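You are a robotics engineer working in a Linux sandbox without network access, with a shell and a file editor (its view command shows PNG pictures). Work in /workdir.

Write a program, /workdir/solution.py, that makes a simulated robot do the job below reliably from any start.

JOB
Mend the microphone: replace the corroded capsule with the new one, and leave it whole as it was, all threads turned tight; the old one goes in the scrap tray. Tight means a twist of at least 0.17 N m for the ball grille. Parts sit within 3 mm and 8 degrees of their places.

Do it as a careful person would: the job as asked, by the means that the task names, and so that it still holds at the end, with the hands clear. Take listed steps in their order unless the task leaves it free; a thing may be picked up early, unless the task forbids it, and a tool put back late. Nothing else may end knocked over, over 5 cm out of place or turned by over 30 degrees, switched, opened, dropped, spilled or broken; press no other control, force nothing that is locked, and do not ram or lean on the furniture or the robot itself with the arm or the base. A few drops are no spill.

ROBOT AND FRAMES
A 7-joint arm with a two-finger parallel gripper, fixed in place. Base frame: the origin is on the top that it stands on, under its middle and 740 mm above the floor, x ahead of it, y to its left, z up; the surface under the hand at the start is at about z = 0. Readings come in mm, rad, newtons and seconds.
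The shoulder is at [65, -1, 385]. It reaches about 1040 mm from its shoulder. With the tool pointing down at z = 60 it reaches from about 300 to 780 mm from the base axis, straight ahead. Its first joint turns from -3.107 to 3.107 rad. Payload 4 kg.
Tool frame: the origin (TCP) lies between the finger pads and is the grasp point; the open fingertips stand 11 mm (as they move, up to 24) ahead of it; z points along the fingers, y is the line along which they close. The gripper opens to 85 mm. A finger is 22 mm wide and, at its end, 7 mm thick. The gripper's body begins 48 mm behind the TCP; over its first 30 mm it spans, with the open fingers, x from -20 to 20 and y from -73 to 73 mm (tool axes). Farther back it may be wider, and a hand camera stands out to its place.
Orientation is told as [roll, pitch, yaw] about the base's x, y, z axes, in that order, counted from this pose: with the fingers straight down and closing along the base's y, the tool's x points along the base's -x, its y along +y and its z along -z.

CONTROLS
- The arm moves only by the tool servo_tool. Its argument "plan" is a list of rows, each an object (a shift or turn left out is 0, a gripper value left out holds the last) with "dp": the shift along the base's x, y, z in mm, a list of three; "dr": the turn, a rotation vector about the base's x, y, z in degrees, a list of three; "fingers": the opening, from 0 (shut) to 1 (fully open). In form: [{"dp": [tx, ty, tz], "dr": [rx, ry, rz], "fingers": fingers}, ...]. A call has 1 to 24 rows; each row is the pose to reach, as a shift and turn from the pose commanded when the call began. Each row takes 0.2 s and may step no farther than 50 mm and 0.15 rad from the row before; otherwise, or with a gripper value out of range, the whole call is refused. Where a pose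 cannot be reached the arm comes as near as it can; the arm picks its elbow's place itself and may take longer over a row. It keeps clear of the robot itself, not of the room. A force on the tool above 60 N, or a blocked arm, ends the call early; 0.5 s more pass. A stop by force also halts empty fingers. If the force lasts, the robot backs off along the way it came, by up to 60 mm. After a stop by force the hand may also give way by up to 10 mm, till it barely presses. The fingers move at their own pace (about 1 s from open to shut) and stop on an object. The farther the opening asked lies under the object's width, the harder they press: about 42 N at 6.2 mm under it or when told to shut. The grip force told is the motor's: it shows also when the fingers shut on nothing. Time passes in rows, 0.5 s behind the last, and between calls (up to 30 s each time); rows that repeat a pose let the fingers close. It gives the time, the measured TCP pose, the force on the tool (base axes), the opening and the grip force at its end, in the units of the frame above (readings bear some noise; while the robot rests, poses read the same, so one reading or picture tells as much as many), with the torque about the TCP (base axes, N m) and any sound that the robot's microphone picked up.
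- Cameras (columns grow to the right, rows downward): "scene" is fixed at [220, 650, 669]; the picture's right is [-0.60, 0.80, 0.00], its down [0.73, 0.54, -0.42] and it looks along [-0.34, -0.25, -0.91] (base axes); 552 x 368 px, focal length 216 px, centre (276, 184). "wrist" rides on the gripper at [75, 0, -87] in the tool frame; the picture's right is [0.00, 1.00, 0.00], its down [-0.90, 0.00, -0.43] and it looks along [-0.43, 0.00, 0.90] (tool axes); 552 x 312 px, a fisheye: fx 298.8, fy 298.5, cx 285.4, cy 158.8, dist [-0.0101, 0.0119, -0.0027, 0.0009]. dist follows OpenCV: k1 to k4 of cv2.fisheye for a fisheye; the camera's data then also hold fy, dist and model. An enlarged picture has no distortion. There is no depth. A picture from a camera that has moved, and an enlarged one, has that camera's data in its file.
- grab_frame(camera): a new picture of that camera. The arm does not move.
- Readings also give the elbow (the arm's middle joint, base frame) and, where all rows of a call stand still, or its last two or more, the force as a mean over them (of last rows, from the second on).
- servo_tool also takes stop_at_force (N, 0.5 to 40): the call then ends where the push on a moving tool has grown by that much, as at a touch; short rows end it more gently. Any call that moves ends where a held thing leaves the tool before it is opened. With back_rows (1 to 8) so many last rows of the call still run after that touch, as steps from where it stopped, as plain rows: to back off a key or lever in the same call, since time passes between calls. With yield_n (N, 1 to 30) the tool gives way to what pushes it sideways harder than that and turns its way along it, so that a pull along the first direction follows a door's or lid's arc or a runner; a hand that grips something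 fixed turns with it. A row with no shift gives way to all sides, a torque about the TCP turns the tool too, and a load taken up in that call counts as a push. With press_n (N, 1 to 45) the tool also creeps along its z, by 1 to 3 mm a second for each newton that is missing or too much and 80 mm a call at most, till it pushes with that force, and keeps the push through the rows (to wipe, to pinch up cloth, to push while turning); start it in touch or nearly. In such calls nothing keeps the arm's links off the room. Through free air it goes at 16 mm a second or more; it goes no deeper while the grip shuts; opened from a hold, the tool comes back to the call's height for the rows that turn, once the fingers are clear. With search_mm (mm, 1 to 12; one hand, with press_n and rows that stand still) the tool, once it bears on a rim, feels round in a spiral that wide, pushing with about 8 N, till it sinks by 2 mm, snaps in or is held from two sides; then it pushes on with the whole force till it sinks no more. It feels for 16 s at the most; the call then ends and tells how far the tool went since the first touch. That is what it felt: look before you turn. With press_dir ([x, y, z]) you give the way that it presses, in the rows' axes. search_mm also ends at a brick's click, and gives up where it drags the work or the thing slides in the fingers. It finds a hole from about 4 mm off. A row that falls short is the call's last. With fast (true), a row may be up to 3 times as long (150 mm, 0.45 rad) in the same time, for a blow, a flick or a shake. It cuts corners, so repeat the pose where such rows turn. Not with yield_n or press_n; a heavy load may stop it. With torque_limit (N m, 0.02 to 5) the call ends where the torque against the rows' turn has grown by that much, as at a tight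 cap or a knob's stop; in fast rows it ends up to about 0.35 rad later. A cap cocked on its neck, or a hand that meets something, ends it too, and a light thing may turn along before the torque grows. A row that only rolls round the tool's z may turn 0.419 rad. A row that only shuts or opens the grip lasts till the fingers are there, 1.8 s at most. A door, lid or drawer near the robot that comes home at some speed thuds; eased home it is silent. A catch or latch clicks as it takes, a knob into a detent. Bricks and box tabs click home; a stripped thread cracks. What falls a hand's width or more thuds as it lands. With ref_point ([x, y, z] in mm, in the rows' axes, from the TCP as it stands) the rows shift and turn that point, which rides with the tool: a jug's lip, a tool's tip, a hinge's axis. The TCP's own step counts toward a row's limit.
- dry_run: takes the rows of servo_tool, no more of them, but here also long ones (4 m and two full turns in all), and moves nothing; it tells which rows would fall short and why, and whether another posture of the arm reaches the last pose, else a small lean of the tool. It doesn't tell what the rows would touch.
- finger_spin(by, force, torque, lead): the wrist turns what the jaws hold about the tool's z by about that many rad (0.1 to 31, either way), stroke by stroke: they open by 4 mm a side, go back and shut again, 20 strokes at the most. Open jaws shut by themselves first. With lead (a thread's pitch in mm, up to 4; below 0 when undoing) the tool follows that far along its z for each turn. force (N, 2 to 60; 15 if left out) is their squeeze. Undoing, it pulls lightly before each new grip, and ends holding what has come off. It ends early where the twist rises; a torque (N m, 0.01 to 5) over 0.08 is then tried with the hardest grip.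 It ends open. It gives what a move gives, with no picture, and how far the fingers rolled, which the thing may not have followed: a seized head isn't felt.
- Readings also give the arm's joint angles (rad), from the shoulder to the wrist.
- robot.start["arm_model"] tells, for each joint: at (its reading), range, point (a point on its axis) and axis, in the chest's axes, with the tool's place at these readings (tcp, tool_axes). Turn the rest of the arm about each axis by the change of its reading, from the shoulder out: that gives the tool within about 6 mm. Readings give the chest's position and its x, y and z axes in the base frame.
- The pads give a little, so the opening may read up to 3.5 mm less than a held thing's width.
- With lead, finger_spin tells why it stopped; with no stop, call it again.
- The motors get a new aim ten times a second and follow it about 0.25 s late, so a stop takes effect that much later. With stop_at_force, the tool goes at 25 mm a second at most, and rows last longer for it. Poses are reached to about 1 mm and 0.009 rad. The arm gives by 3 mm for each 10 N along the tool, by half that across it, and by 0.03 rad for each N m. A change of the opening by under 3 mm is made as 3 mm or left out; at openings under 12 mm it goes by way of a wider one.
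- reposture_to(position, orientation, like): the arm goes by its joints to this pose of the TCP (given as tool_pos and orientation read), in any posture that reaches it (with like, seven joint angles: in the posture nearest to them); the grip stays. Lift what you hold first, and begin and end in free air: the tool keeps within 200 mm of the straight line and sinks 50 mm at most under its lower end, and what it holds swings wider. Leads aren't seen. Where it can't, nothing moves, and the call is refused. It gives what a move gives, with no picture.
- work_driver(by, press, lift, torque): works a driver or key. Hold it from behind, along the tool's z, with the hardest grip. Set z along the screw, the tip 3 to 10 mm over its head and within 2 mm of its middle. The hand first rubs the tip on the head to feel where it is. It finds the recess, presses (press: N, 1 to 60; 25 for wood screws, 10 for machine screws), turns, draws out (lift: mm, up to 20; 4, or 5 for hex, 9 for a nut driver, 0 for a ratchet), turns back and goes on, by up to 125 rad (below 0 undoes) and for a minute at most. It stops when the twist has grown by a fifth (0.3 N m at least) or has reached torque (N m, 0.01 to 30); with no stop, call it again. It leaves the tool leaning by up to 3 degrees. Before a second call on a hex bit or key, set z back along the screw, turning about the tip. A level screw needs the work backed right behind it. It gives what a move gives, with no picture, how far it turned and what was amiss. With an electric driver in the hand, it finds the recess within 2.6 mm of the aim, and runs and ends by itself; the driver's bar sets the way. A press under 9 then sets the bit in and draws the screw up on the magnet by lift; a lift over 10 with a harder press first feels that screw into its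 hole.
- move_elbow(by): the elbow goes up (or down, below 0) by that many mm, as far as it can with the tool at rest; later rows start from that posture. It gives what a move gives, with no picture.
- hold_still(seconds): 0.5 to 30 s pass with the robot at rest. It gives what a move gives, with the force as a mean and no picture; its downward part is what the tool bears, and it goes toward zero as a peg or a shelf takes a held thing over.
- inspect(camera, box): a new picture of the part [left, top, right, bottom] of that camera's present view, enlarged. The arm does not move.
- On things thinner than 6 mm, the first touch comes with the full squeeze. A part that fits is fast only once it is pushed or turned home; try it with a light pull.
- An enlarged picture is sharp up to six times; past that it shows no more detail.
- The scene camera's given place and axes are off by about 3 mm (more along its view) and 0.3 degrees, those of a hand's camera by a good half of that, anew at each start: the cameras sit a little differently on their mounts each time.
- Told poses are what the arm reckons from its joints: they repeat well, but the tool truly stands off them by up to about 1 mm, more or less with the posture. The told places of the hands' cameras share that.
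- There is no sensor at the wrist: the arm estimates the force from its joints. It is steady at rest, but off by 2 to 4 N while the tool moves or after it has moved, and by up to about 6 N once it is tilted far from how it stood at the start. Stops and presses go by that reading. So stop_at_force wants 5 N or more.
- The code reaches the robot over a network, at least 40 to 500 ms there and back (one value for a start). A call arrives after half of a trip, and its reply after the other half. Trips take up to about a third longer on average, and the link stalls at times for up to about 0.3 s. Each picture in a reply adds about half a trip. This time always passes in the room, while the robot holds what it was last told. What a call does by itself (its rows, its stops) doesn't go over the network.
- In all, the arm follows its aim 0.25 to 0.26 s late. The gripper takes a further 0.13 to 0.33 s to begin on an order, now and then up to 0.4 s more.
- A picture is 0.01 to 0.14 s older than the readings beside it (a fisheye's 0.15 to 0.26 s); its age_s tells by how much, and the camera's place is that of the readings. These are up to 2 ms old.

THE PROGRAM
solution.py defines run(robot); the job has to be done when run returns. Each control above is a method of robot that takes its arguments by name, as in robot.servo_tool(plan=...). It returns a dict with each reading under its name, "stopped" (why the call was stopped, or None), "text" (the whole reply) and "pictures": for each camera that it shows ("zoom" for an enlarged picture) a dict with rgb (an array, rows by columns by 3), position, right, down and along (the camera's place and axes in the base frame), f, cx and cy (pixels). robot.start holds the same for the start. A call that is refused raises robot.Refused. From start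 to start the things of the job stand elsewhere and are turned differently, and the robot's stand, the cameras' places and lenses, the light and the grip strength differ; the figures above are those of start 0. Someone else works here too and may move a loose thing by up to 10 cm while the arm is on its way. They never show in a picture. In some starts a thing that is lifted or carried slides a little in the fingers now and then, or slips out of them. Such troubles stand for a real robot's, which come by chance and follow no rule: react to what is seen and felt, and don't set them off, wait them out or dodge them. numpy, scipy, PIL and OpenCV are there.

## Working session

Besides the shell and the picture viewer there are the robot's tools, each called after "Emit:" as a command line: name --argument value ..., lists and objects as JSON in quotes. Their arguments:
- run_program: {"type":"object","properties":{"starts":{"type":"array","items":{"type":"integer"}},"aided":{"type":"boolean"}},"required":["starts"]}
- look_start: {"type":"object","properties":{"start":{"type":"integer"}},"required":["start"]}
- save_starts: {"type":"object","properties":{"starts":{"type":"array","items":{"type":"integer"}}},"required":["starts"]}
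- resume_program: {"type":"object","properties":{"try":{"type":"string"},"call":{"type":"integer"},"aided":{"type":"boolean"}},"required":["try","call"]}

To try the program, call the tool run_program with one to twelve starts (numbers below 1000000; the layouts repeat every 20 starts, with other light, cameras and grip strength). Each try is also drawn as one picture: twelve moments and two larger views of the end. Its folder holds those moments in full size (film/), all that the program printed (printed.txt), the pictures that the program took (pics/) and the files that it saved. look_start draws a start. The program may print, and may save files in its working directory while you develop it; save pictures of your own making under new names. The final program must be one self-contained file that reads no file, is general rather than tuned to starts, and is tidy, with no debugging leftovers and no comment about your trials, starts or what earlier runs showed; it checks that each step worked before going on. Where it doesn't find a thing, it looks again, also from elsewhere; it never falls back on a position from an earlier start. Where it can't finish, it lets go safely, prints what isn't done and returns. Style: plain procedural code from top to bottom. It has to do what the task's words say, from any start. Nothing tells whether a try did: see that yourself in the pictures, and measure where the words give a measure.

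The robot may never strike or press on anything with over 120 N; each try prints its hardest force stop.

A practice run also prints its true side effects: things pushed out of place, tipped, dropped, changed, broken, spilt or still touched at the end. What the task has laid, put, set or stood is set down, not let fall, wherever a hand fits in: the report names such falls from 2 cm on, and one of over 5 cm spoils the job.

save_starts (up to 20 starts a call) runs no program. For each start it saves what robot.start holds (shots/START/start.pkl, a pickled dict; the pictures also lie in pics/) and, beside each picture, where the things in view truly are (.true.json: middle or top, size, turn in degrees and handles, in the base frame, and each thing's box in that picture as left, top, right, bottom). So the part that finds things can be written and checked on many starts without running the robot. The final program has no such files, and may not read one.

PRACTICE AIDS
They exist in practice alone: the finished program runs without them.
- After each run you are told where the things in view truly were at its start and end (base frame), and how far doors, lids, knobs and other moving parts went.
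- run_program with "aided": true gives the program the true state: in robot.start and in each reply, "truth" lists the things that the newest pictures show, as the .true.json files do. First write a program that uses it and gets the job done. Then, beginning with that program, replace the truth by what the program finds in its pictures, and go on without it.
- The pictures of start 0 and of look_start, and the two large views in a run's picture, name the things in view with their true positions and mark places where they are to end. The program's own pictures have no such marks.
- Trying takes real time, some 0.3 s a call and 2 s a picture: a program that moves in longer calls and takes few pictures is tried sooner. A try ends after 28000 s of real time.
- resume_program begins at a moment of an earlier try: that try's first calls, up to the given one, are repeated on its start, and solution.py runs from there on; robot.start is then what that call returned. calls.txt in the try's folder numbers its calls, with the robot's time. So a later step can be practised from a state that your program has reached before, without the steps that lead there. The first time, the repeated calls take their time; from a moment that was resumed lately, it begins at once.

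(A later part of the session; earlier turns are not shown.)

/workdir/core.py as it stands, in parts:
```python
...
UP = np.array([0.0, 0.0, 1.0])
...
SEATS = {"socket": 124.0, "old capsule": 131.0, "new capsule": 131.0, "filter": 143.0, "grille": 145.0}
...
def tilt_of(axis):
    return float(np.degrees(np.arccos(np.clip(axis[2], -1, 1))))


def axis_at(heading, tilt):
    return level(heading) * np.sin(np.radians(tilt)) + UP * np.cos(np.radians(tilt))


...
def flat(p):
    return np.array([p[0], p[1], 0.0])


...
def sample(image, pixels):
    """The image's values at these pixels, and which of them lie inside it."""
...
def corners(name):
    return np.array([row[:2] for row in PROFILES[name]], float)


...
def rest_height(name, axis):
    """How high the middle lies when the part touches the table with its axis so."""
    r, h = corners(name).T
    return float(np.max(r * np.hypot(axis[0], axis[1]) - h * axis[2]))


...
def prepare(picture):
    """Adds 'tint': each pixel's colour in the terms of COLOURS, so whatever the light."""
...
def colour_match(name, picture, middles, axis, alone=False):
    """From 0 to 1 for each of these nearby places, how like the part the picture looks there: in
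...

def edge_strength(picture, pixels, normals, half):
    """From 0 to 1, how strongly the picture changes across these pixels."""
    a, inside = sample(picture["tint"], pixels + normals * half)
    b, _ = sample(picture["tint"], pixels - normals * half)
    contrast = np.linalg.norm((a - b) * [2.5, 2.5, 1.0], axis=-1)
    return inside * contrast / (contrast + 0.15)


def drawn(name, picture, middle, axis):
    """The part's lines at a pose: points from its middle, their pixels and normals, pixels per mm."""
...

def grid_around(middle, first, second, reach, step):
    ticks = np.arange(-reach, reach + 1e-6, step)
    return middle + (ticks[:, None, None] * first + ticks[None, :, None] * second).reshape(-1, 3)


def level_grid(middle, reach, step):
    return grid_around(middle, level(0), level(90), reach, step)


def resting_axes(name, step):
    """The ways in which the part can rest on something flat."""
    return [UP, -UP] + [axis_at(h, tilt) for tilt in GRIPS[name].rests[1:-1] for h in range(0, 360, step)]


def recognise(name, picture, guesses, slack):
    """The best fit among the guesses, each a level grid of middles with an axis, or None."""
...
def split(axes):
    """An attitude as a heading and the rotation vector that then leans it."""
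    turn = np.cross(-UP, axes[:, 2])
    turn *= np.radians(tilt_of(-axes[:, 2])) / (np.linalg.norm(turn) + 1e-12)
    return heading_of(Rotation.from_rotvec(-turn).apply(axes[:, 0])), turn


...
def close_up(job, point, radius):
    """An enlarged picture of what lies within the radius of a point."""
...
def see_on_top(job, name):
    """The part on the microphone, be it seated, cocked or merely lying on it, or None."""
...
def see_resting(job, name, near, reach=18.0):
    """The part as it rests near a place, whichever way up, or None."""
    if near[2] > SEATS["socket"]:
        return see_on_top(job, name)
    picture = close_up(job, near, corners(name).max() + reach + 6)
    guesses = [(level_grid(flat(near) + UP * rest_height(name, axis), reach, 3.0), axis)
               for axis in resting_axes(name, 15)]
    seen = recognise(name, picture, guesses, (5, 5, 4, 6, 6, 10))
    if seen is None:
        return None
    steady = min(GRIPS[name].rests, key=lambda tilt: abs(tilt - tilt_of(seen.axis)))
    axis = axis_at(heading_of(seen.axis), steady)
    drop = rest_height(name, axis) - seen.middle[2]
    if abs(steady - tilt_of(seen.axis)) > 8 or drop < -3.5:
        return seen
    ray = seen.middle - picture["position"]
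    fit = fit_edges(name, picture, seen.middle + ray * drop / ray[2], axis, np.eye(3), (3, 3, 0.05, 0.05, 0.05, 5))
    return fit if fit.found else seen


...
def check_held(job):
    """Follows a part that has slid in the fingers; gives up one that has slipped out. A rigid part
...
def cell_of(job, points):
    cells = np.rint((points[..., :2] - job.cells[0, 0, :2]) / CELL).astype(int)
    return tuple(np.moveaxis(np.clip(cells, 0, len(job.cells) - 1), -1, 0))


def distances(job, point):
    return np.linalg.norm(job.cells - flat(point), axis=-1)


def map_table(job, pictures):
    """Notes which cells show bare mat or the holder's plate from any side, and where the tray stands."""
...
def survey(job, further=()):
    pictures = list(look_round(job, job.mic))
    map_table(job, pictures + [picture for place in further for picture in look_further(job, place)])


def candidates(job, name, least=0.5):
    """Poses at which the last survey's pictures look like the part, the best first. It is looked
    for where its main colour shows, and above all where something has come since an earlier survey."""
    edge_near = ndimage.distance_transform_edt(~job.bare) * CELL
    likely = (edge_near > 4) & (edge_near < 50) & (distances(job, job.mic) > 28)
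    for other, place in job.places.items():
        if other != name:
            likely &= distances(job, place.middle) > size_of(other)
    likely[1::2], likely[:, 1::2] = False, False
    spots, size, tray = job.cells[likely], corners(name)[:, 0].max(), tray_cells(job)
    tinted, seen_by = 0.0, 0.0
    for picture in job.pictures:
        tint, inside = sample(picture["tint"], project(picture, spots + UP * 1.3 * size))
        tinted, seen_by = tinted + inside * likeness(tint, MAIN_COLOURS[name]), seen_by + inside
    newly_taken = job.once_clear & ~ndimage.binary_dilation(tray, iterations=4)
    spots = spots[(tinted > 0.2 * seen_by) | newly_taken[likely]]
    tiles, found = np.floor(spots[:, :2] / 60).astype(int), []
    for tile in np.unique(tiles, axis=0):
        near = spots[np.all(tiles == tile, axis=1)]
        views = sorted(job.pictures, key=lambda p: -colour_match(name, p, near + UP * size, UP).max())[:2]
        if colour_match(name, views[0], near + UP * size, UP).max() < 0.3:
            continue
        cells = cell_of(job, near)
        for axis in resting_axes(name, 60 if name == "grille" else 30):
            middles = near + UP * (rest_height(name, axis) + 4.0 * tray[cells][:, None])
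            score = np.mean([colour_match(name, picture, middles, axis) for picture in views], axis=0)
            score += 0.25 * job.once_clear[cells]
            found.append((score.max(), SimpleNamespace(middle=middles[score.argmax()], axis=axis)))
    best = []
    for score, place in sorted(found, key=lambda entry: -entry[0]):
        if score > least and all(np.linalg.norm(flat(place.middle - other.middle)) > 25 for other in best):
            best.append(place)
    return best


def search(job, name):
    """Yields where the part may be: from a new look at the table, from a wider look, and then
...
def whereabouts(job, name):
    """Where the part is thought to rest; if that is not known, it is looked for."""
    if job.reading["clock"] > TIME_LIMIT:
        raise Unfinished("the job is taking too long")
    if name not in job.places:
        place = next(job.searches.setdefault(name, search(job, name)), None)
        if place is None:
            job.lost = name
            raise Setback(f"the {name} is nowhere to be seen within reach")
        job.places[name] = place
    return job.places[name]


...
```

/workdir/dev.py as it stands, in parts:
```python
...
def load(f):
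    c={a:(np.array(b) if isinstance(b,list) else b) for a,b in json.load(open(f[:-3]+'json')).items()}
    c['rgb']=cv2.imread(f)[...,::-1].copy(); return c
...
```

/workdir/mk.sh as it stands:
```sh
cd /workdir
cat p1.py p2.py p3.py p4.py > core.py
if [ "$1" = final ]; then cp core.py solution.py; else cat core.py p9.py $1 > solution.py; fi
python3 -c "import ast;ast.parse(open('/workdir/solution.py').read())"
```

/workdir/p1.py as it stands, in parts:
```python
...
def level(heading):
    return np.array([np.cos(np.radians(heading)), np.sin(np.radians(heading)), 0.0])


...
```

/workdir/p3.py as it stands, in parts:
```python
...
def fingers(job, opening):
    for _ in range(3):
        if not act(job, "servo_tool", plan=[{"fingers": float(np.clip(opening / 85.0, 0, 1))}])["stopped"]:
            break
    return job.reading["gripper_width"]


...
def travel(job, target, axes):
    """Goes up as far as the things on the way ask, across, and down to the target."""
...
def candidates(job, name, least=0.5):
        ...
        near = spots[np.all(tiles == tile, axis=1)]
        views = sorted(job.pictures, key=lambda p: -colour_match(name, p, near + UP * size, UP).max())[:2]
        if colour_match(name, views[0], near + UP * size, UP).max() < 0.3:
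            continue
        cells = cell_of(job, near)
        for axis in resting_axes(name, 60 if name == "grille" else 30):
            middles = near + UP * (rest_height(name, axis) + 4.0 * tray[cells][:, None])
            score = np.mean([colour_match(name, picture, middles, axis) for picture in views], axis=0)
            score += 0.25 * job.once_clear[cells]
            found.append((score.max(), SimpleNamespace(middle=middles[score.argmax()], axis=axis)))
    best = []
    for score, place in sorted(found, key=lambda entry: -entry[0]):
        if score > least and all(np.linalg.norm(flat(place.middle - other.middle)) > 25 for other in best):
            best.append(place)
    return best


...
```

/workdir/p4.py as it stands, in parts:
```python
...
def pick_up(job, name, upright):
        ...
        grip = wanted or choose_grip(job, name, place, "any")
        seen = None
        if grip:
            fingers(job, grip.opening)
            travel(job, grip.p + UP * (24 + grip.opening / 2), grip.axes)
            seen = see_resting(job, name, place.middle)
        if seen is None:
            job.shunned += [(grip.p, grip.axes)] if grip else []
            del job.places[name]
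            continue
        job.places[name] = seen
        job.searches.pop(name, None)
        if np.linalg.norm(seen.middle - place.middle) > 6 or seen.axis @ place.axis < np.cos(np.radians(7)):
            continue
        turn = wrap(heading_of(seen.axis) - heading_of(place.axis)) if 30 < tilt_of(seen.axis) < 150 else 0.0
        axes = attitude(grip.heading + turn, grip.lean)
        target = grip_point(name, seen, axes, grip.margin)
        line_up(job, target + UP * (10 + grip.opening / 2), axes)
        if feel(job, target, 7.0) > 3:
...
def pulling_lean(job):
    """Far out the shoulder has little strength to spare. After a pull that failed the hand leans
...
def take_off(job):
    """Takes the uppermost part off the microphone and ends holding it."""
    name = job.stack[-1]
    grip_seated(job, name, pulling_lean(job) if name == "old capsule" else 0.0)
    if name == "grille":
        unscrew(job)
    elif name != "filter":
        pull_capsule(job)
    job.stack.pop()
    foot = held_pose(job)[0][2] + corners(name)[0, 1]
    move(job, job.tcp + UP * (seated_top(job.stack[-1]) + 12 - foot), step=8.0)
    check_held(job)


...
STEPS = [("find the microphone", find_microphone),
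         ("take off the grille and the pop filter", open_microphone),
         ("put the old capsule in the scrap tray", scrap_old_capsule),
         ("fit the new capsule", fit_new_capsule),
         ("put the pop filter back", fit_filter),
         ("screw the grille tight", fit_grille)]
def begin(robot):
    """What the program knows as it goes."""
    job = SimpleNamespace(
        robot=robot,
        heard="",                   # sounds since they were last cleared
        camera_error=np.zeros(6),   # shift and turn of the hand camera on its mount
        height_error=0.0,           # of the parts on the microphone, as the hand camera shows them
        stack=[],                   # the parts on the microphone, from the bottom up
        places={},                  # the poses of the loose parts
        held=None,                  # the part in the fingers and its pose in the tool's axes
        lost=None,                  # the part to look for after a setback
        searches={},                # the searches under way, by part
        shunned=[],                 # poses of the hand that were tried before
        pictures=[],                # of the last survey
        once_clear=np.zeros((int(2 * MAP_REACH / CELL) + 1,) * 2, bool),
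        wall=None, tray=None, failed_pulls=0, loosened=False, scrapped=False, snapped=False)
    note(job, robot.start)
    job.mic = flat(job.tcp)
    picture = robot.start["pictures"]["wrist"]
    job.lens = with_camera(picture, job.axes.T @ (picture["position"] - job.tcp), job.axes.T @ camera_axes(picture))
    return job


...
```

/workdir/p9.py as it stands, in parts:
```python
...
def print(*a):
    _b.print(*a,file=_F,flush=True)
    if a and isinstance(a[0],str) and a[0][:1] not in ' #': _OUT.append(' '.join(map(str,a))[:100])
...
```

```bash
cd /workdir; grep "rest#.*old capsule" runs/*/dev.txt | grep -v 058_ | python3 -c "
import sys,re,numpy as np
for l in sys.stdin:
    m=re.search(r'rest#\d+ ([a-z ]+) \[(.*?)\] tilt (\S+) sh (\S+) \| true (.*)',l)
    if not m: continue
    p=np.array(m[2].split(),float); t=re.match(r'\(\[(.*?)\]',m[5])
    if not t: continue
    e=np.linalg.norm(np.array(t[1].split(','),float)-p)
    if e>=8 or float(m[4])<0.9: print(l.strip()[5:150], round(e))
"; cat drop.py
```

```text
032_start27/dev.txt:   rest#1494 old capsule [222.  534.6  18.5] tilt 0.0 sh 0.51 | true ([220.0, 345.0, 12.0], 90) 190
032_start27/dev.txt:   rest#2240 old capsule [219.3 348.9  18.5] tilt 0.0 sh 0.72 | true ([220.0, 345.0, 12.0], 90) 8
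032_start27/dev.txt:   rest#2272 old capsule [211.5 373.1  11.9] tilt 90.0 sh 0.78 | true ([220.0, 345.0, 12.0], 90) 29
032_start27/dev.txt:   rest#3104 old capsule [208.2 374.   11.9] tilt 90.0 sh 0.76 | true ([220.0, 345.0, 12.0], 90) 31
032_start27/dev.txt:   rest#3109 old capsule [218.1 358.3  11.9] tilt 90.0 sh 0.72 | true ([220.0, 345.0, 12.0], 90) 13
032_start27/dev.txt:   rest#3125 old capsule [210.6 367.1  11.9] tilt 90.0 sh 0.69 | true ([220.0, 345.0, 12.0], 90) 24
032_start27/dev.txt:   rest#3303 old capsule [286.2 454.8  18.5] tilt 180.0 sh 0.80 | true ([220.0, 345.0, 12.0], 90) 128
032_start27/dev.txt:   rest#3826 old capsule [253.2 357.3  18.5] tilt 0.0 sh 0.67 | true ([220.0, 345.0, 12.0], 90) 36
032_start27/dev.txt:   rest#4834 old capsule [223.1 365.9  18.5] tilt 180.0 sh 0.62 | true ([220.0, 345.0, 12.0], 90) 22
032_start27/dev.txt:   rest#4883 old capsule [218.9 523.8  11.9] tilt 90.0 sh 0.52 | true ([220.0, 345.0, 12.0], 90) 179
042_start29/dev.txt:   rest#129 old capsule [105.8 580.6 146.7] tilt 12.5 sh 0.81 | true ([104.0, 573.0, 136.0], 20) 13
042_start29/dev.txt:   rest#139 old capsule [106.6 579.7 150.7] tilt 24.4 sh 0.84 | true ([104.0, 573.0, 136.0], 20) 16
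042_start29/dev.txt:   rest#144 old capsule [105.3 574.1 135.3] tilt 12.7 sh 0.85 | true ([104.0, 573.0, 136.0], 20) 2
051_start1014/dev.txt:   rest#139 old capsule [434.3 384.   11.9] tilt 90.0 sh 0.57 | true ([432.0, 390.0, 16.0], 65) 8
051_start1014/dev.txt:   rest#144 old capsule [431.  388.   11.9] tilt 90.0 sh 0.56 | true ([432.0, 390.0, 16.0], 65) 5
051_start1014/dev.txt:   rest#149 old capsule [432.8 387.   11.9] tilt 90.0 sh 0.48 | true ([432.0, 390.0, 16.0], 65) 5
051_start1014/dev.txt:   rest#153 old capsule [431.8 386.6  11.9] tilt 90.0 sh 0.57 | true ([432.0, 390.0, 16.0], 65) 5
051_start1089/dev.txt:   rest#195 old capsule [125.6 826.5  18.5] tilt 0.0 sh 0.91 | true ([125.0, 838.0, 16.0], 90) 12

# harness
TIME_LIMIT=1700

_follow=follow
_H=dict(rng=None,left={'grille':2,'filter':2,'old capsule':1,'new capsule':2})
def follow(job, poses, **options):
    if _H['rng'] is None: _H['rng']=np.random.default_rng(int(job.robot.start['pictures']['wrist']['rgb'].sum())+int(_tm.time()))
    rng=_H['rng']; h=job.held
    if h and not options and _H['left'][h.name]>0 and np.linalg.norm(poses[-1][0]-job.tcp)>8:
        k=int(rng.integers(len(poses)))+1
        near=np.linalg.norm(flat(poses[k-1][0])-job.mic)<60
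        if rng.random()<(0.13 if near else 0.07):
            _H['left'][h.name]-=1
            _follow(job,poses[:k]); w=job.reading['gripper_width']
            print('HARNESS drops',h.name,(job.tcp-job.mic).round())
            fingers(job,w+14); fingers(job,w-1 if h.name=='filter' else 0)
            return 'the held thing left the tool'
    return _follow(job,poses,**options)
```

```bash
cd /workdir; cat > /tmp/cand.py <<'E'
import sys,glob,pickle,numpy as np,time
sys.path.insert(0,'/workdir')
import core as m, vlog
from types import SimpleNamespace as S
np.set_printoptions(precision=2,suppress=True)
L=vlog.load(sys.argv[1])
job=S(pictures=[],once_clear=np.zeros((401,401),bool),tray=None,places={},vacated=False,leads=[])
maps=[e for e in L if e['kind']=='map']
first=None
for e in maps[:int(sys.argv[2])]:
    job.mic=e['mic']; job.places=e['places']; job.stack=e['stack']
    m.map_table(job,[m.prepare(dict(p)) for p in e['pics']])
    first=first or job.pictures
    if 'old capsule' in job.stack or not job.stack: continue
    t=time.time(); c=m.candidates(job,'old capsule'); print(e['n'],'t %.1f'%(time.time()-t),e['truth'].get('corroded capsule',{}).get('centre'))
    for p in c[:6]:
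        s=[m.colour_match('old capsule',pic,p.middle[None],p.axis)[0] for pic in job.pictures]
        s0=[m.colour_match('old capsule',pic,p.middle[None],p.axis)[0] for pic in first]
        cell=m.cell_of(job,p.middle)
        print('  ',p.middle,round(m.tilt_of(p.axis)),np.array(s),np.array(s0),'clear',job.once_clear[cell],'plate',job.plate[cell])
E
python3 /tmp/cand.py 58_2007 4
```

```text
109 t 10.3 [137.0, 488.0, 12.0]
   [164.2  545.81  18.5 ] 0 [0.62 0.4  0.8  0.86] [0.89 0.79 0.18 0.52] clear True plate True
   [139.2  490.81  11.9 ] 90 [0.75 0.76 0.73 0.75] [0.63 0.63 0.64 0.64] clear True plate False
   [204.2  535.81  18.5 ] 0 [1.   0.9  0.79 0.99] [0.94 0.15 0.62 0.99] clear False plate True
   [229.2  520.81  11.9 ] 90 [0.76 0.71 0.68 0.72] [0.73 0.37 0.69 0.79] clear True plate True
   [189.2  600.81  18.5 ] 0 [0.39 0.98 0.98 0.99] [0.71 0.97 0.77 0.15] clear False plate True
   [189.2  500.81  11.9 ] 90 [0.68 0.64 0.65 0.71] [0.74 0.58 0.61 0.64] clear True plate True
140 t 8.5 [137.0, 488.0, 12.0]
   [164.2  545.81  18.5 ] 0 [0.62 0.4  0.8  0.86] [0.89 0.79 0.18 0.52] clear True plate True
   [199.2  535.81  18.5 ] 0 [0.99 0.81 0.8  0.99] [0.99 0.16 0.55 0.99] clear False plate True
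   [119.2  490.81  18.5 ] 0 [0.65 0.71 0.77 0.25] [0.37 0.63 0.62 0.58] clear True plate False
   [229.2  520.81  11.9 ] 90 [0.76 0.7  0.68 0.71] [0.73 0.37 0.69 0.79] clear True plate True
   [199.2  605.81  18.5 ] 0 [0.6  0.98 0.99 0.94] [0.53 0.98 0.92 0.2 ] clear False plate True
   [189.2  500.81  11.9 ] 90 [0.67 0.65 0.67 0.7 ] [0.74 0.58 0.61 0.64] clear True plate True
161 t 7.8 [137.0, 488.0, 12.0]
   [164.2  545.81  18.5 ] 0 [0.63 0.41 0.8  0.86] [0.89 0.79 0.18 0.52] clear True plate True
   [139.2  490.81  11.9 ] 90 [0.76 0.75 0.73 0.75] [0.63 0.63 0.64 0.64] clear True plate False
   [199.2  535.81  18.5 ] 0 [0.99 0.81 0.8  0.99] [0.99 0.16 0.55 0.99] clear False plate True
   [229.2  520.81  11.9 ] 90 [0.76 0.7  0.67 0.7 ] [0.73 0.37 0.69 0.79] clear True plate True
   [204.2  605.81  18.5 ] 0 [0.66 0.98 0.98 0.92] [0.45 0.98 0.98 0.22] clear False plate True
   [189.2  500.81  11.9 ] 90 [0.66 0.65 0.65 0.7 ] [0.74 0.58 0.61 0.64] clear True plate True
```

```bash
cd /workdir; cat > /tmp/st2.py <<'E'
import sys,glob,pickle,numpy as np
sys.path.insert(0,'/workdir')
import core as m
np.set_printoptions(precision=2,suppress=True,linewidth=200)
rows=[]
def shares(name,pic,middle,axis):
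    points,pixels,normals,scale=m.drawn(name,pic,middle,axis)
    half=max(0.8,0.15*scale)
    offsets=np.linspace(-1,1,25)*max(0.45,1.5/scale)
    st=m.edge_strength(pic,pixels[:,None]+normals[:,None]*offsets[:,None]*scale,normals[:,None],half)
    c=0.15*st/(1-st)
    t=pic['tint']; d=max(1,int(round(2*half)))
    noise=np.median(np.linalg.norm((t[::4,d:]-t[::4,:-d])*[2.5,2.5,1],axis=-1))
    near=np.abs(offsets)<0.25
    peak=c[:,near].max(1)
    return noise,[np.mean(peak>th) for th in (0.081,max(0.081,2.5*noise),max(0.081,3.2*noise),max(0.081,4*noise))]
for f in sorted(glob.glob('/workdir/runs/*/log.pkl')):
    run=int(f.split('/')[3][:3])
    if run<40: continue
    L=pickle.load(open(f,'rb'))
    if not any(x['truth'] for x in L if x['kind']!='map'): continue
    for e in L:
        if e['kind'] not in('rest','top') or e['res'] is None: continue
        t=e['truth']; r=e['res']
        err=np.linalg.norm(np.array(t['centre'])-r.middle) if t else 999
        pic=m.prepare(dict(e['pic']))
        noise,s=shares(e['name'],pic,r.middle,r.axis)
        rows.append((e['name'],e['kind'],err,r.share,noise,*s,m.colour_match(e['name'],pic,r.middle[None],r.axis)[0],f.split('/')[3],e['n']))
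pickle.dump(rows,open('/tmp/rows.pkl','wb'))
for name in m.GRIPS:
  for ok in (1,0):
    g=np.array([r[3:10] for r in rows if r[0]==name and (r[2]<8)==ok])
    if len(g): print(name,'true' if ok else 'false',len(g)); print(np.percentile(g,[0,5,25,50,75,100],axis=0))
E
python3 /tmp/st2.py
```

```text
new capsule true 21
[[0.75 0.03 0.86 0.83 0.79 0.72 0.74]
 [0.77 0.03 0.91 0.85 0.79 0.73 0.75]
 [0.82 0.03 0.95 0.93 0.88 0.82 0.81]
 [0.94 0.03 0.97 0.97 0.95 0.93 0.82]
 [0.96 0.04 0.98 0.98 0.96 0.94 0.9 ]
 [1.   0.05 1.   1.   1.   0.98 0.96]]
old capsule true 14
[[0.97 0.02 0.98 0.97 0.95 0.92 0.76]
 [0.97 0.02 0.99 0.98 0.96 0.92 0.79]
 [0.98 0.03 0.99 0.99 0.98 0.94 0.87]
 [0.98 0.04 1.   0.99 0.99 0.98 0.88]
 [0.99 0.05 1.   1.   0.99 0.99 0.88]
 [1.   0.05 1.   1.   1.   1.   0.9 ]]
old capsule false 29
[[0.56 0.05 0.57 0.25 0.15 0.08 0.65]
 [0.57 0.05 0.59 0.27 0.24 0.17 0.67]
 [0.59 0.05 0.62 0.38 0.3  0.23 0.72]
 [0.62 0.06 0.66 0.41 0.36 0.31 0.75]
 [0.66 0.06 0.72 0.46 0.4  0.35 0.84]
 [0.74 0.07 0.85 0.56 0.46 0.42 0.95]]
filter true 21
[[1.   0.01 1.   1.   1.   1.   0.88]
 [1.   0.01 1.   1.   1.   1.   0.88]
 [1.   0.01 1.   1.   1.   1.   0.97]
 [1.   0.02 1.   1.   1.   1.   0.98]
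 [1.   0.03 1.   1.   1.   1.   0.99]
 [1.   0.04 1.   1.   1.   1.   0.99]]
grille true 152
[[0.58 0.02 0.65 0.4  0.3  0.2  0.81]
 [0.72 0.02 0.87 0.76 0.7  0.6  0.85]
 [0.88 0.03 0.95 0.91 0.88 0.81 0.91]
 [0.94 0.03 0.99 0.97 0.94 0.9  0.93]
 [0.98 0.05 1.   1.   1.   0.98 0.96]
 [1.   0.07 1.   1.   1.   1.   0.99]]
grille false 3
[[0.66 0.04 0.7  0.65 0.56 0.49 0.81]
 [0.66 0.04 0.71 0.65 0.57 0.5  0.81]
 [0.66 0.04 0.71 0.66 0.58 0.5  0.81]
 [0.67 0.04 0.72 0.67 0.6  0.5  0.81]
 [0.68 0.04 0.73 0.69 0.6  0.51 0.82]
 [0.7  0.04 0.74 0.7  0.61 0.51 0.82]]
```

```bash
cd /workdir; python3 - <<'E'
def edit(f,pairs):
    p=open(f).read()
    for a,b in pairs:
        assert p.count(a)==1,a
        p=p.replace(a,b)
    open(f,'w').write(p)
edit('p2.py',[('''def edge_strength(picture, pixels, normals, half):
    """From 0 to 1, how strongly the picture changes across these pixels."""
    a, inside = sample(picture["tint"], pixels + normals * half)
    b, _ = sample(picture["tint"], pixels - normals * half)
    contrast = np.linalg.norm((a - b) * [2.5, 2.5, 1.0], axis=-1)
    return inside * contrast / (contrast + 0.15)
''','''def contrast(picture, pixels, normals, half):
    a, inside = sample(picture["tint"], pixels + normals * half)
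    b, _ = sample(picture["tint"], pixels - normals * half)
    return inside * np.linalg.norm((a - b) * [2.5, 2.5, 1.0], axis=-1)


def edge_strength(picture, pixels, normals, half):
    """From 0 to 1, how strongly the picture changes across these pixels."""
    change = contrast(picture, pixels, normals, half)
    return change / (change + 0.15)
'''),
('''def grid_around(middle, first''','''def stands_out(name, picture, fit):
    """Whether most of the fitted lines lie on edges that are well stronger than the picture's grain."""
    _, pixels, normals, scale = drawn(name, picture, fit.middle, fit.axis)
    half, offsets = max(0.8, 0.15 * scale), np.linspace(-0.25, 0.25, 13)[:, None] * scale
    height, width = picture["tint"].shape[:2]
    grain = np.median(contrast(picture, np.mgrid[0:width:6, 0:height:6].T, np.array([1.0, 0.0]), half))
    peaks = contrast(picture, pixels[:, None] + normals[:, None] * offsets, normals[:, None], half).max(axis=1)
    return np.mean(peaks > 3.2 * grain) > 0.55


def grid_around(middle, first''')])
edit('p3.py',[('''    """The part as it rests near a place, whichever way up, or None."""
    if near[2] > SEATS["socket"]:
        return see_on_top(job, name)
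    picture = close_up(job, near, corners(name).max() + reach + 6)
    guesses = [(level_grid(flat(near) + UP * rest_height(name, axis), reach, 3.0), axis)
               for axis in resting_axes(name, 15)]
    seen = recognise(name, picture, guesses, (5, 5, 4, 6, 6, 10))
    if seen is None:
        return None
''','''    """The part as it rests near a place, whichever way up, or as it leans on something there, or None."""
    if near[2] > SEATS["socket"]:
        return see_on_top(job, name)
    picture, fits = close_up(job, near, corners(name).max() + reach + 6), []
    for axes in (resting_axes(name, 15), [axis_at(h, tilt) for h in range(0, 360, 20) for tilt in (68, 112)]):
        guesses = [(level_grid(flat(near) + UP * rest_height(name, axis), reach, 3.0), axis) for axis in axes]
        fit = recognise(name, picture, guesses, (5, 5, 4, 6, 6, 10))
        fits += [fit] if fit and (name == "grille" or stands_out(name, picture, fit)) else []
        if name == "grille" or any(fit.share > 0.72 for fit in fits):
            break
    if not fits:
        return None
    seen = max(fits, key=lambda fit: fit.share)
'''),
('''    for where its main colour shows, and above all where something has come since an earlier survey."""
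''','''    for where its main colour shows, and above all where something has come since an earlier survey.
    The holder's plate, which is much like the old capsule, and leads followed before rank lower."""
'''),
('''    tiles, found = np.floor(spots[:, :2] / 60).astype(int), []
''','''    tiles, found = np.floor(spots[:, :2] / 60).astype(int), []
    doubt = 0.4 * (name == "old capsule") * ndimage.binary_dilation(job.plate, iterations=2)
    for lead in job.leads:
        doubt += 0.12 * (distances(job, lead) < 25)
'''),
('''            found.append((score.max(), SimpleNamespace(middle=middles[score.argmax()], axis=axis)))
    best = []
    for score, place in sorted(found, key=lambda entry: -entry[0]):
        if score > least and all(np.linalg.norm(flat(place.middle - other.middle)) > 25 for other in best):
''','''            rank = np.where(score > least, score - doubt[cells], -np.inf)
            found.append((rank.max(), SimpleNamespace(middle=middles[rank.argmax()], axis=axis)))
    best = []
    for rank, place in sorted(found, key=lambda entry: -entry[0]):
        if np.isfinite(rank) and all(np.linalg.norm(flat(place.middle - other.middle)) > 25 for other in best):
'''),
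('''        job.places[name] = place
    return job.places[name]''','''        job.places[name] = place
        job.leads.append(place.middle)
    return job.places[name]''')])
edit('p4.py',[('''        del job.places[name]
        check_held(job)''','''        del job.places[name]
        job.leads = []
        check_held(job)'''),
('''        searches={},                # the searches under way, by part
''','''        searches={},                # the searches under way, by part
        leads=[],                   # the places that they have led to since a part was last picked up
''')])
E
sh mk.sh; python3 /tmp/cand.py 58_2007 4
cat > /tmp/rest.py <<'E'
import sys,glob,pickle,numpy as np,time
sys.path.insert(0,'/workdir')
import core as m
from types import SimpleNamespace as S
np.set_printoptions(precision=1,suppress=True,linewidth=200)
cur=[None]
m.close_up=lambda job,p,r:cur[0]
for f in sorted(glob.glob('/workdir/runs/*/log.pkl')):
    L=pickle.load(open(f,'rb'))
    for e in L:
        if e['kind']!='rest' or e['name']=='grille' or 'args' not in e: continue
        a=e['args']
        if a[0][2]>124: continue
        cur[0]=m.prepare(dict(e['pic'])); t0=time.time()
        r=m.see_resting(S(),e['name'],*a); o=e['res']; t=e['truth']
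        same=(r is None and o is None) or (r and o and np.linalg.norm(r.middle-o.middle)<0.5)
        d=lambda r:r and (r.middle,round(m.tilt_of(r.axis)),round(r.share,2))
        print('same' if same else 'DIFF',f.split('/')[3],e['n'],e['name'],d(o),'->',d(r),t and (t['centre'],t['tilt']),'%.1fs'%(time.time()-t0),flush=True)
E
timeout 560 python3 /tmp/rest.py > /tmp/rest.txt; grep -c same /tmp/rest.txt; grep DIFF /tmp/rest.txt | sed 's/array//g'; grep same /tmp/rest.txt | grep 058_start2007
```

```text
109 t 9.0 [137.0, 488.0, 12.0]
   [139.2  490.81  18.5 ] 0 [0.77 0.71 0.76 0.74] [0.59 0.63 0.63 0.59] clear True plate False
   [249.2  425.81  22.5 ] 0 [0.   0.64 0.52 0.63] [0.63 0.59 0.65 0.  ] clear True plate False
   [244.2  355.81  15.9 ] 90 [0.   0.64 0.41 0.65] [0.61 0.65 0.66 0.  ] clear True plate False
   [319.2  420.81  11.9 ] 90 [0.   0.65 0.51 0.64] [0.62 0.64 0.64 0.  ] clear True plate False
   [259.2  485.81  15.9 ] 90 [0.36 0.63 0.64 0.65] [0.63 0.63 0.6  0.47] clear True plate False
   [284.2  390.81  15.9 ] 90 [0.   0.63 0.53 0.64] [0.63 0.62 0.61 0.  ] clear True plate False
140 t 8.6 [137.0, 488.0, 12.0]
   [144.2  490.81  18.5 ] 0 [0.83 0.74 0.74 0.76] [0.58 0.63 0.64 0.59] clear True plate False
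   [119.2  485.81  11.9 ] 90 [0.74 0.75 0.73 0.27] [0.35 0.63 0.63 0.63] clear True plate False
   [239.2  355.81  15.9 ] 90 [0.   0.64 0.49 0.66] [0.61 0.63 0.67 0.  ] clear True plate False
   [319.2  420.81  11.9 ] 90 [0.   0.65 0.63 0.64] [0.62 0.64 0.64 0.  ] clear True plate False
   [249.2  425.81  22.5 ] 0 [0.   0.65 0.59 0.64] [0.63 0.59 0.65 0.  ] clear True plate False
   [189.2  420.81  22.5 ] 0 [0.07 0.6  0.61 0.59] [0.56 0.55 0.62 0.17] clear True plate False
161 t 11.7 [137.0, 488.0, 12.0]
   [139.2  490.81  18.5 ] 0 [0.77 0.71 0.76 0.75] [0.59 0.63 0.63 0.59] clear True plate False
   [319.2  420.81  11.9 ] 90 [0.   0.65 0.64 0.62] [0.62 0.64 0.64 0.  ] clear True plate False
   [189.2  420.81  22.5 ] 0 [0.04 0.6  0.6  0.59] [0.56 0.55 0.62 0.17] clear True plate False
   [239.2  355.81  15.9 ] 90 [0.   0.64 0.62 0.66] [0.61 0.63 0.67 0.  ] clear True plate False
   [249.2  425.81  22.5 ] 0 [0.   0.65 0.59 0.63] [0.63 0.59 0.65 0.  ] clear True plate False
   [259.2  485.81  15.9 ] 90 [0.36 0.63 0.63 0.64] [0.63 0.63 0.6  0.47] clear True plate False
0Traceback (most recent call last):
  File "/tmp/rest.py", line 11, in <module>
    if e['kind']!='rest' or e['name']=='grille' or 'args' not in e: continue
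       ~^^^^^^^^
KeyError: 'kind'
```

```bash
cd /workdir; python3 - <<'E'
def edit(f,pairs):
    p=open(f).read()
    for a,b in pairs:
        assert p.count(a)==1,a
        p=p.replace(a,b)
    open(f,'w').write(p)
edit('p3.py',[('''    doubt = 0.4 * (name == "old capsule") * ndimage.binary_dilation(job.plate, iterations=2)
    for lead in job.leads:
''','''    changed = newly_taken | ndimage.binary_erosion(tray, iterations=4)
    doubt = (name == "old capsule") * job.plate * (0.3 + 0.25 * changed)
    for lead in job.leads:
'''),('''            score += 0.25 * job.once_clear[cells]
''','''            score += 0.25 * changed[cells]
''')])
E
sh mk.sh; python3 /tmp/cand.py 58_2007 4; sed -i "s/e\['kind'\]!='rest'/e.get('kind')!='rest'/" /tmp/rest.py
timeout 500 python3 /tmp/rest.py > /tmp/rest.txt; grep -c same /tmp/rest.txt; grep DIFF /tmp/rest.txt | sed 's/array//g'; grep same /tmp/rest.txt | grep 058_start2007
```

```text
109 t 10.5 [137.0, 488.0, 12.0]
   [139.2  490.81  18.5 ] 0 [0.77 0.71 0.76 0.74] [0.59 0.63 0.63 0.59] clear True plate False
   [249.2  425.81  22.5 ] 0 [0.   0.64 0.52 0.63] [0.63 0.59 0.65 0.  ] clear True plate False
   [269.2  390.81  15.9 ] 90 [0.   0.61 0.52 0.59] [0.58 0.6  0.61 0.  ] clear True plate False
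   [229.2  380.81  15.9 ] 90 [0.   0.6  0.43 0.6 ] [0.53 0.56 0.6  0.  ] clear True plate False
   [194.2  510.81  18.5 ] 0 [0.78 0.72 0.74 0.83] [0.85 0.47 0.61 0.77] clear False plate False
   [194.2  630.81  18.5 ] 0 [0.66 0.72 0.78 0.78] [0.69 0.75 0.69 0.32] clear False plate False
140 t 12.5 [137.0, 488.0, 12.0]
   [144.2  490.81  18.5 ] 0 [0.83 0.74 0.74 0.76] [0.58 0.63 0.64 0.59] clear True plate False
   [119.2  485.81  11.9 ] 90 [0.74 0.75 0.73 0.27] [0.35 0.63 0.63 0.63] clear True plate False
   [249.2  425.81  22.5 ] 0 [0.   0.65 0.59 0.64] [0.63 0.59 0.65 0.  ] clear True plate False
   [214.2  620.81  18.5 ] 0 [0.69 0.83 0.82 0.65] [0.39 0.85 0.89 0.47] clear False plate False
   [304.2  430.81  15.9 ] 90 [0.   0.57 0.6  0.57] [0.58 0.61 0.54 0.  ] clear True plate False
   [244.2  375.81  15.9 ] 90 [0.   0.55 0.55 0.56] [0.54 0.57 0.45 0.  ] clear True plate False
161 t 9.2 [137.0, 488.0, 12.0]
   [139.2  490.81  18.5 ] 0 [0.77 0.71 0.76 0.75] [0.59 0.63 0.63 0.59] clear True plate False
   [249.2  425.81  22.5 ] 0 [0.   0.65 0.59 0.63] [0.63 0.59 0.65 0.  ] clear True plate False
   [304.2  435.81  15.9 ] 90 [0.   0.58 0.59 0.61] [0.62 0.6  0.53 0.  ] clear True plate False
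   [169.2  570.81  18.5 ] 0 [0.57 0.49 0.79 0.82] [0.87 0.78 0.13 0.41] clear False plate False
   [194.2  510.81  18.5 ] 0 [0.77 0.72 0.74 0.83] [0.85 0.47 0.61 0.77] clear False plate False
   [  4.2  610.81  11.9 ] 90 [0.53 0.52 0.04 0.  ] [0.   0.07 0.62 0.61] clear True plate False
21
DIFF 058_start2007 115 old capsule (([175.4, 548.1,  18.7]), 3, 0.64) -> None ([137.0, 488.0, 12.0], 90) 1.2s
DIFF 058_start2007 119 old capsule (([175.6, 547.2,  20.6]), 0, 0.61) -> None ([137.0, 488.0, 12.0], 90) 1.2s
DIFF 058_start2007 130 old capsule (([193.9, 566.3,  11.9]), 90, 0.7) -> None ([137.0, 488.0, 12.0], 90) 0.9s
DIFF 058_start2007 146 old capsule (([175.4, 563.3,  11.9]), 90, 0.58) -> None ([137.0, 488.0, 12.0], 90) 1.1s
DIFF 058_start2007 151 old capsule (([180.6, 568.1,  11.9]), 90, 0.56) -> None ([137.0, 488.0, 12.0], 90) 1.2s
DIFF 058_start2007 166 old capsule (([175.4, 539. ,  18.5]), 0, 0.69) -> None ([137.0, 488.0, 12.0], 90) 1.2s
DIFF 058_start2007 186 old capsule (([175.6, 563.8,  11.9]), 90, 0.59) -> None ([137.0, 488.0, 12.0], 90) 1.1s
DIFF 058_start2007 191 old capsule (([175.8, 548.9,  18.5]), 1, 0.59) -> None ([137.0, 488.0, 12.0], 90) 1.1s
DIFF 058_start2007 213 old capsule (([174.5, 545.2,  20.6]), 2, 0.58) -> None ([137.0, 488.0, 12.0], 90) 0.9s
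DIFF 058_start2007 229 old capsule (([182.2, 542.3,  11.9]), 90, 0.61) -> None ([137.0, 488.0, 12.0], 90) 1.1s
DIFF 058_start2007 234 old capsule (([203.8, 539.2,  11.9]), 90, 0.64) -> None ([137.0, 488.0, 12.0], 90) 0.9s
DIFF 058_start2007 239 old capsule (([213.3, 557.7,  11.9]), 90, 0.65) -> None ([137.0, 488.0, 12.0], 90) 1.0s
DIFF 058_start2007 271 old capsule (([181.1, 534.4,  18.5]), 0, 0.67) -> None ([137.0, 488.0, 12.0], 90) 1.1s
DIFF 058_start2007 275 old capsule (([194.5, 530.2,  18.5]), 0, 0.66) -> None ([137.0, 488.0, 12.0], 90) 1.1s
DIFF 058_start2007 279 old capsule (([199.6, 521.1,  18.5]), 0, 0.65) -> None ([137.0, 488.0, 12.0], 90) 1.2s
DIFF 058_start2007 283 old capsule (([206.2, 540.4,  11.9]), 90, 0.67) -> None ([137.0, 488.0, 12.0], 90) 1.1s
DIFF 058_start2007 288 old capsule (([214.5, 546.5,  10.8]), 90, 0.6) -> None ([137.0, 488.0, 12.0], 90) 1.0s
DIFF 058_start2007 303 old capsule (([182.2, 544.2,  11.9]), 90, 0.57) -> None ([137.0, 488.0, 12.0], 90) 1.3s
DIFF 058_start2007 318 old capsule (([175.5, 539.3,  18.5]), 0, 0.62) -> None ([137.0, 488.0, 12.0], 90) 1.2s
DIFF 058_start2007 322 old capsule (([173. , 533.8,  11.9]), 91, 0.6) -> None ([137.0, 488.0, 12.0], 90) 1.2s
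DIFF 058_start2007 327 old capsule (([194.4, 530.9,  11.9]), 90, 0.68) -> None ([137.0, 488.0, 12.0], 90) 1.2s
DIFF 058_start2007 332 old capsule (([203.5, 538.2,  11.6]), 88, 0.6) -> None ([137.0, 488.0, 12.0], 90) 1.2s
DIFF 058_start2007 336 old capsule (([198.7, 521.1,  18.5]), 0, 0.66) -> None ([137.0, 488.0, 12.0], 90) 1.2s
DIFF 058_start2007 341 old capsule (([206. , 512.7,  11.9]), 90, 0.64) -> None ([137.0, 488.0, 12.0], 90) 1.2s
DIFF 058_start2007 345 old capsule (([215.2, 532.5,  18.5]), 0, 0.57) -> None ([137.0, 488.0, 12.0], 90) 1.3s
DIFF 058_start2007 349 old capsule (([218.6, 537.9,  18.5]), 0, 0.67) -> None ([137.0, 488.0, 12.0], 90) 1.4s
DIFF 058_start2007 354 old capsule (([214.6, 545. ,  11.9]), 90, 0.58) -> None ([137.0, 488.0, 12.0], 90) 1.3s
DIFF 058_start2007 359 old capsule (([214. , 564.3,  11.9]), 90, 0.61) -> None ([137.0, 488.0, 12.0], 90) 1.4s
same 058_start2007 170 old capsule None -> None ([137.0, 488.0, 12.0], 90) 1.1s
same 058_start2007 197 old capsule (array([190.5, 565.3,  18.5]), 0, 0.74) -> (array([190.5, 565.3,  18.5]), 0, 0.74) ([137.0, 488.0, 12.0], 90) 0.5s
```

```bash
cd /workdir; python3 - <<'E'
def edit(f,pairs):
    p=open(f).read()
    for a,b in pairs:
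        assert p.count(a)==1,a
        p=p.replace(a,b)
    open(f,'w').write(p)
edit('p3.py',[('''        fits += [fit] if fit and (name == "grille" or stands_out(name, picture, fit)) else []
''','''        if fit and np.linalg.norm(flat(fit.middle) - job.mic) > 22 and (name == "grille" or stands_out(name, picture, fit)):
            fits.append(fit)
''')])
edit('p3.py',[('''        if fit and np.linalg.norm(flat(fit.middle) - job.mic) > 22 and (name == "grille" or stands_out(name, picture, fit)):
''','''        beside_post = fit and np.linalg.norm(flat(fit.middle) - job.mic) > 22
        if beside_post and (name == "grille" or stands_out(name, picture, fit)):
''')])
edit('p4.py',[('''pulling_lean(job) if name == "old capsule" else 0.0)''','''pulling_lean(job) if "capsule" in name else 0.0)''')])
E
cat > t6.py <<'E'

# harness: the old capsule is let fall near the holder
TIME_LIMIT=1000
_H=dict(left=2,rng=None)
_pit=put_in_tray
def put_in_tray(job):
    if _H['rng'] is None: _H['rng']=np.random.default_rng(int(job.robot.start['pictures']['wrist']['rgb'].sum())+int(_tm.time()))
    rng=_H['rng']
    if _H['left']:
        _H['left']-=1
        p=job.mic+level(rng.uniform(0,360))*rng.uniform(25,75)+UP*185
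        travel(job,p,job.axes)
        w=job.reading['gripper_width']
        print('HARNESS drops',(job.tcp-job.mic).round())
        fingers(job,w+14); fingers(job,0); check_held(job)
    _pit(job)
STEPS[:]=STEPS[:3]
E
sh mk.sh t6.py
```

```text
(no output)
```

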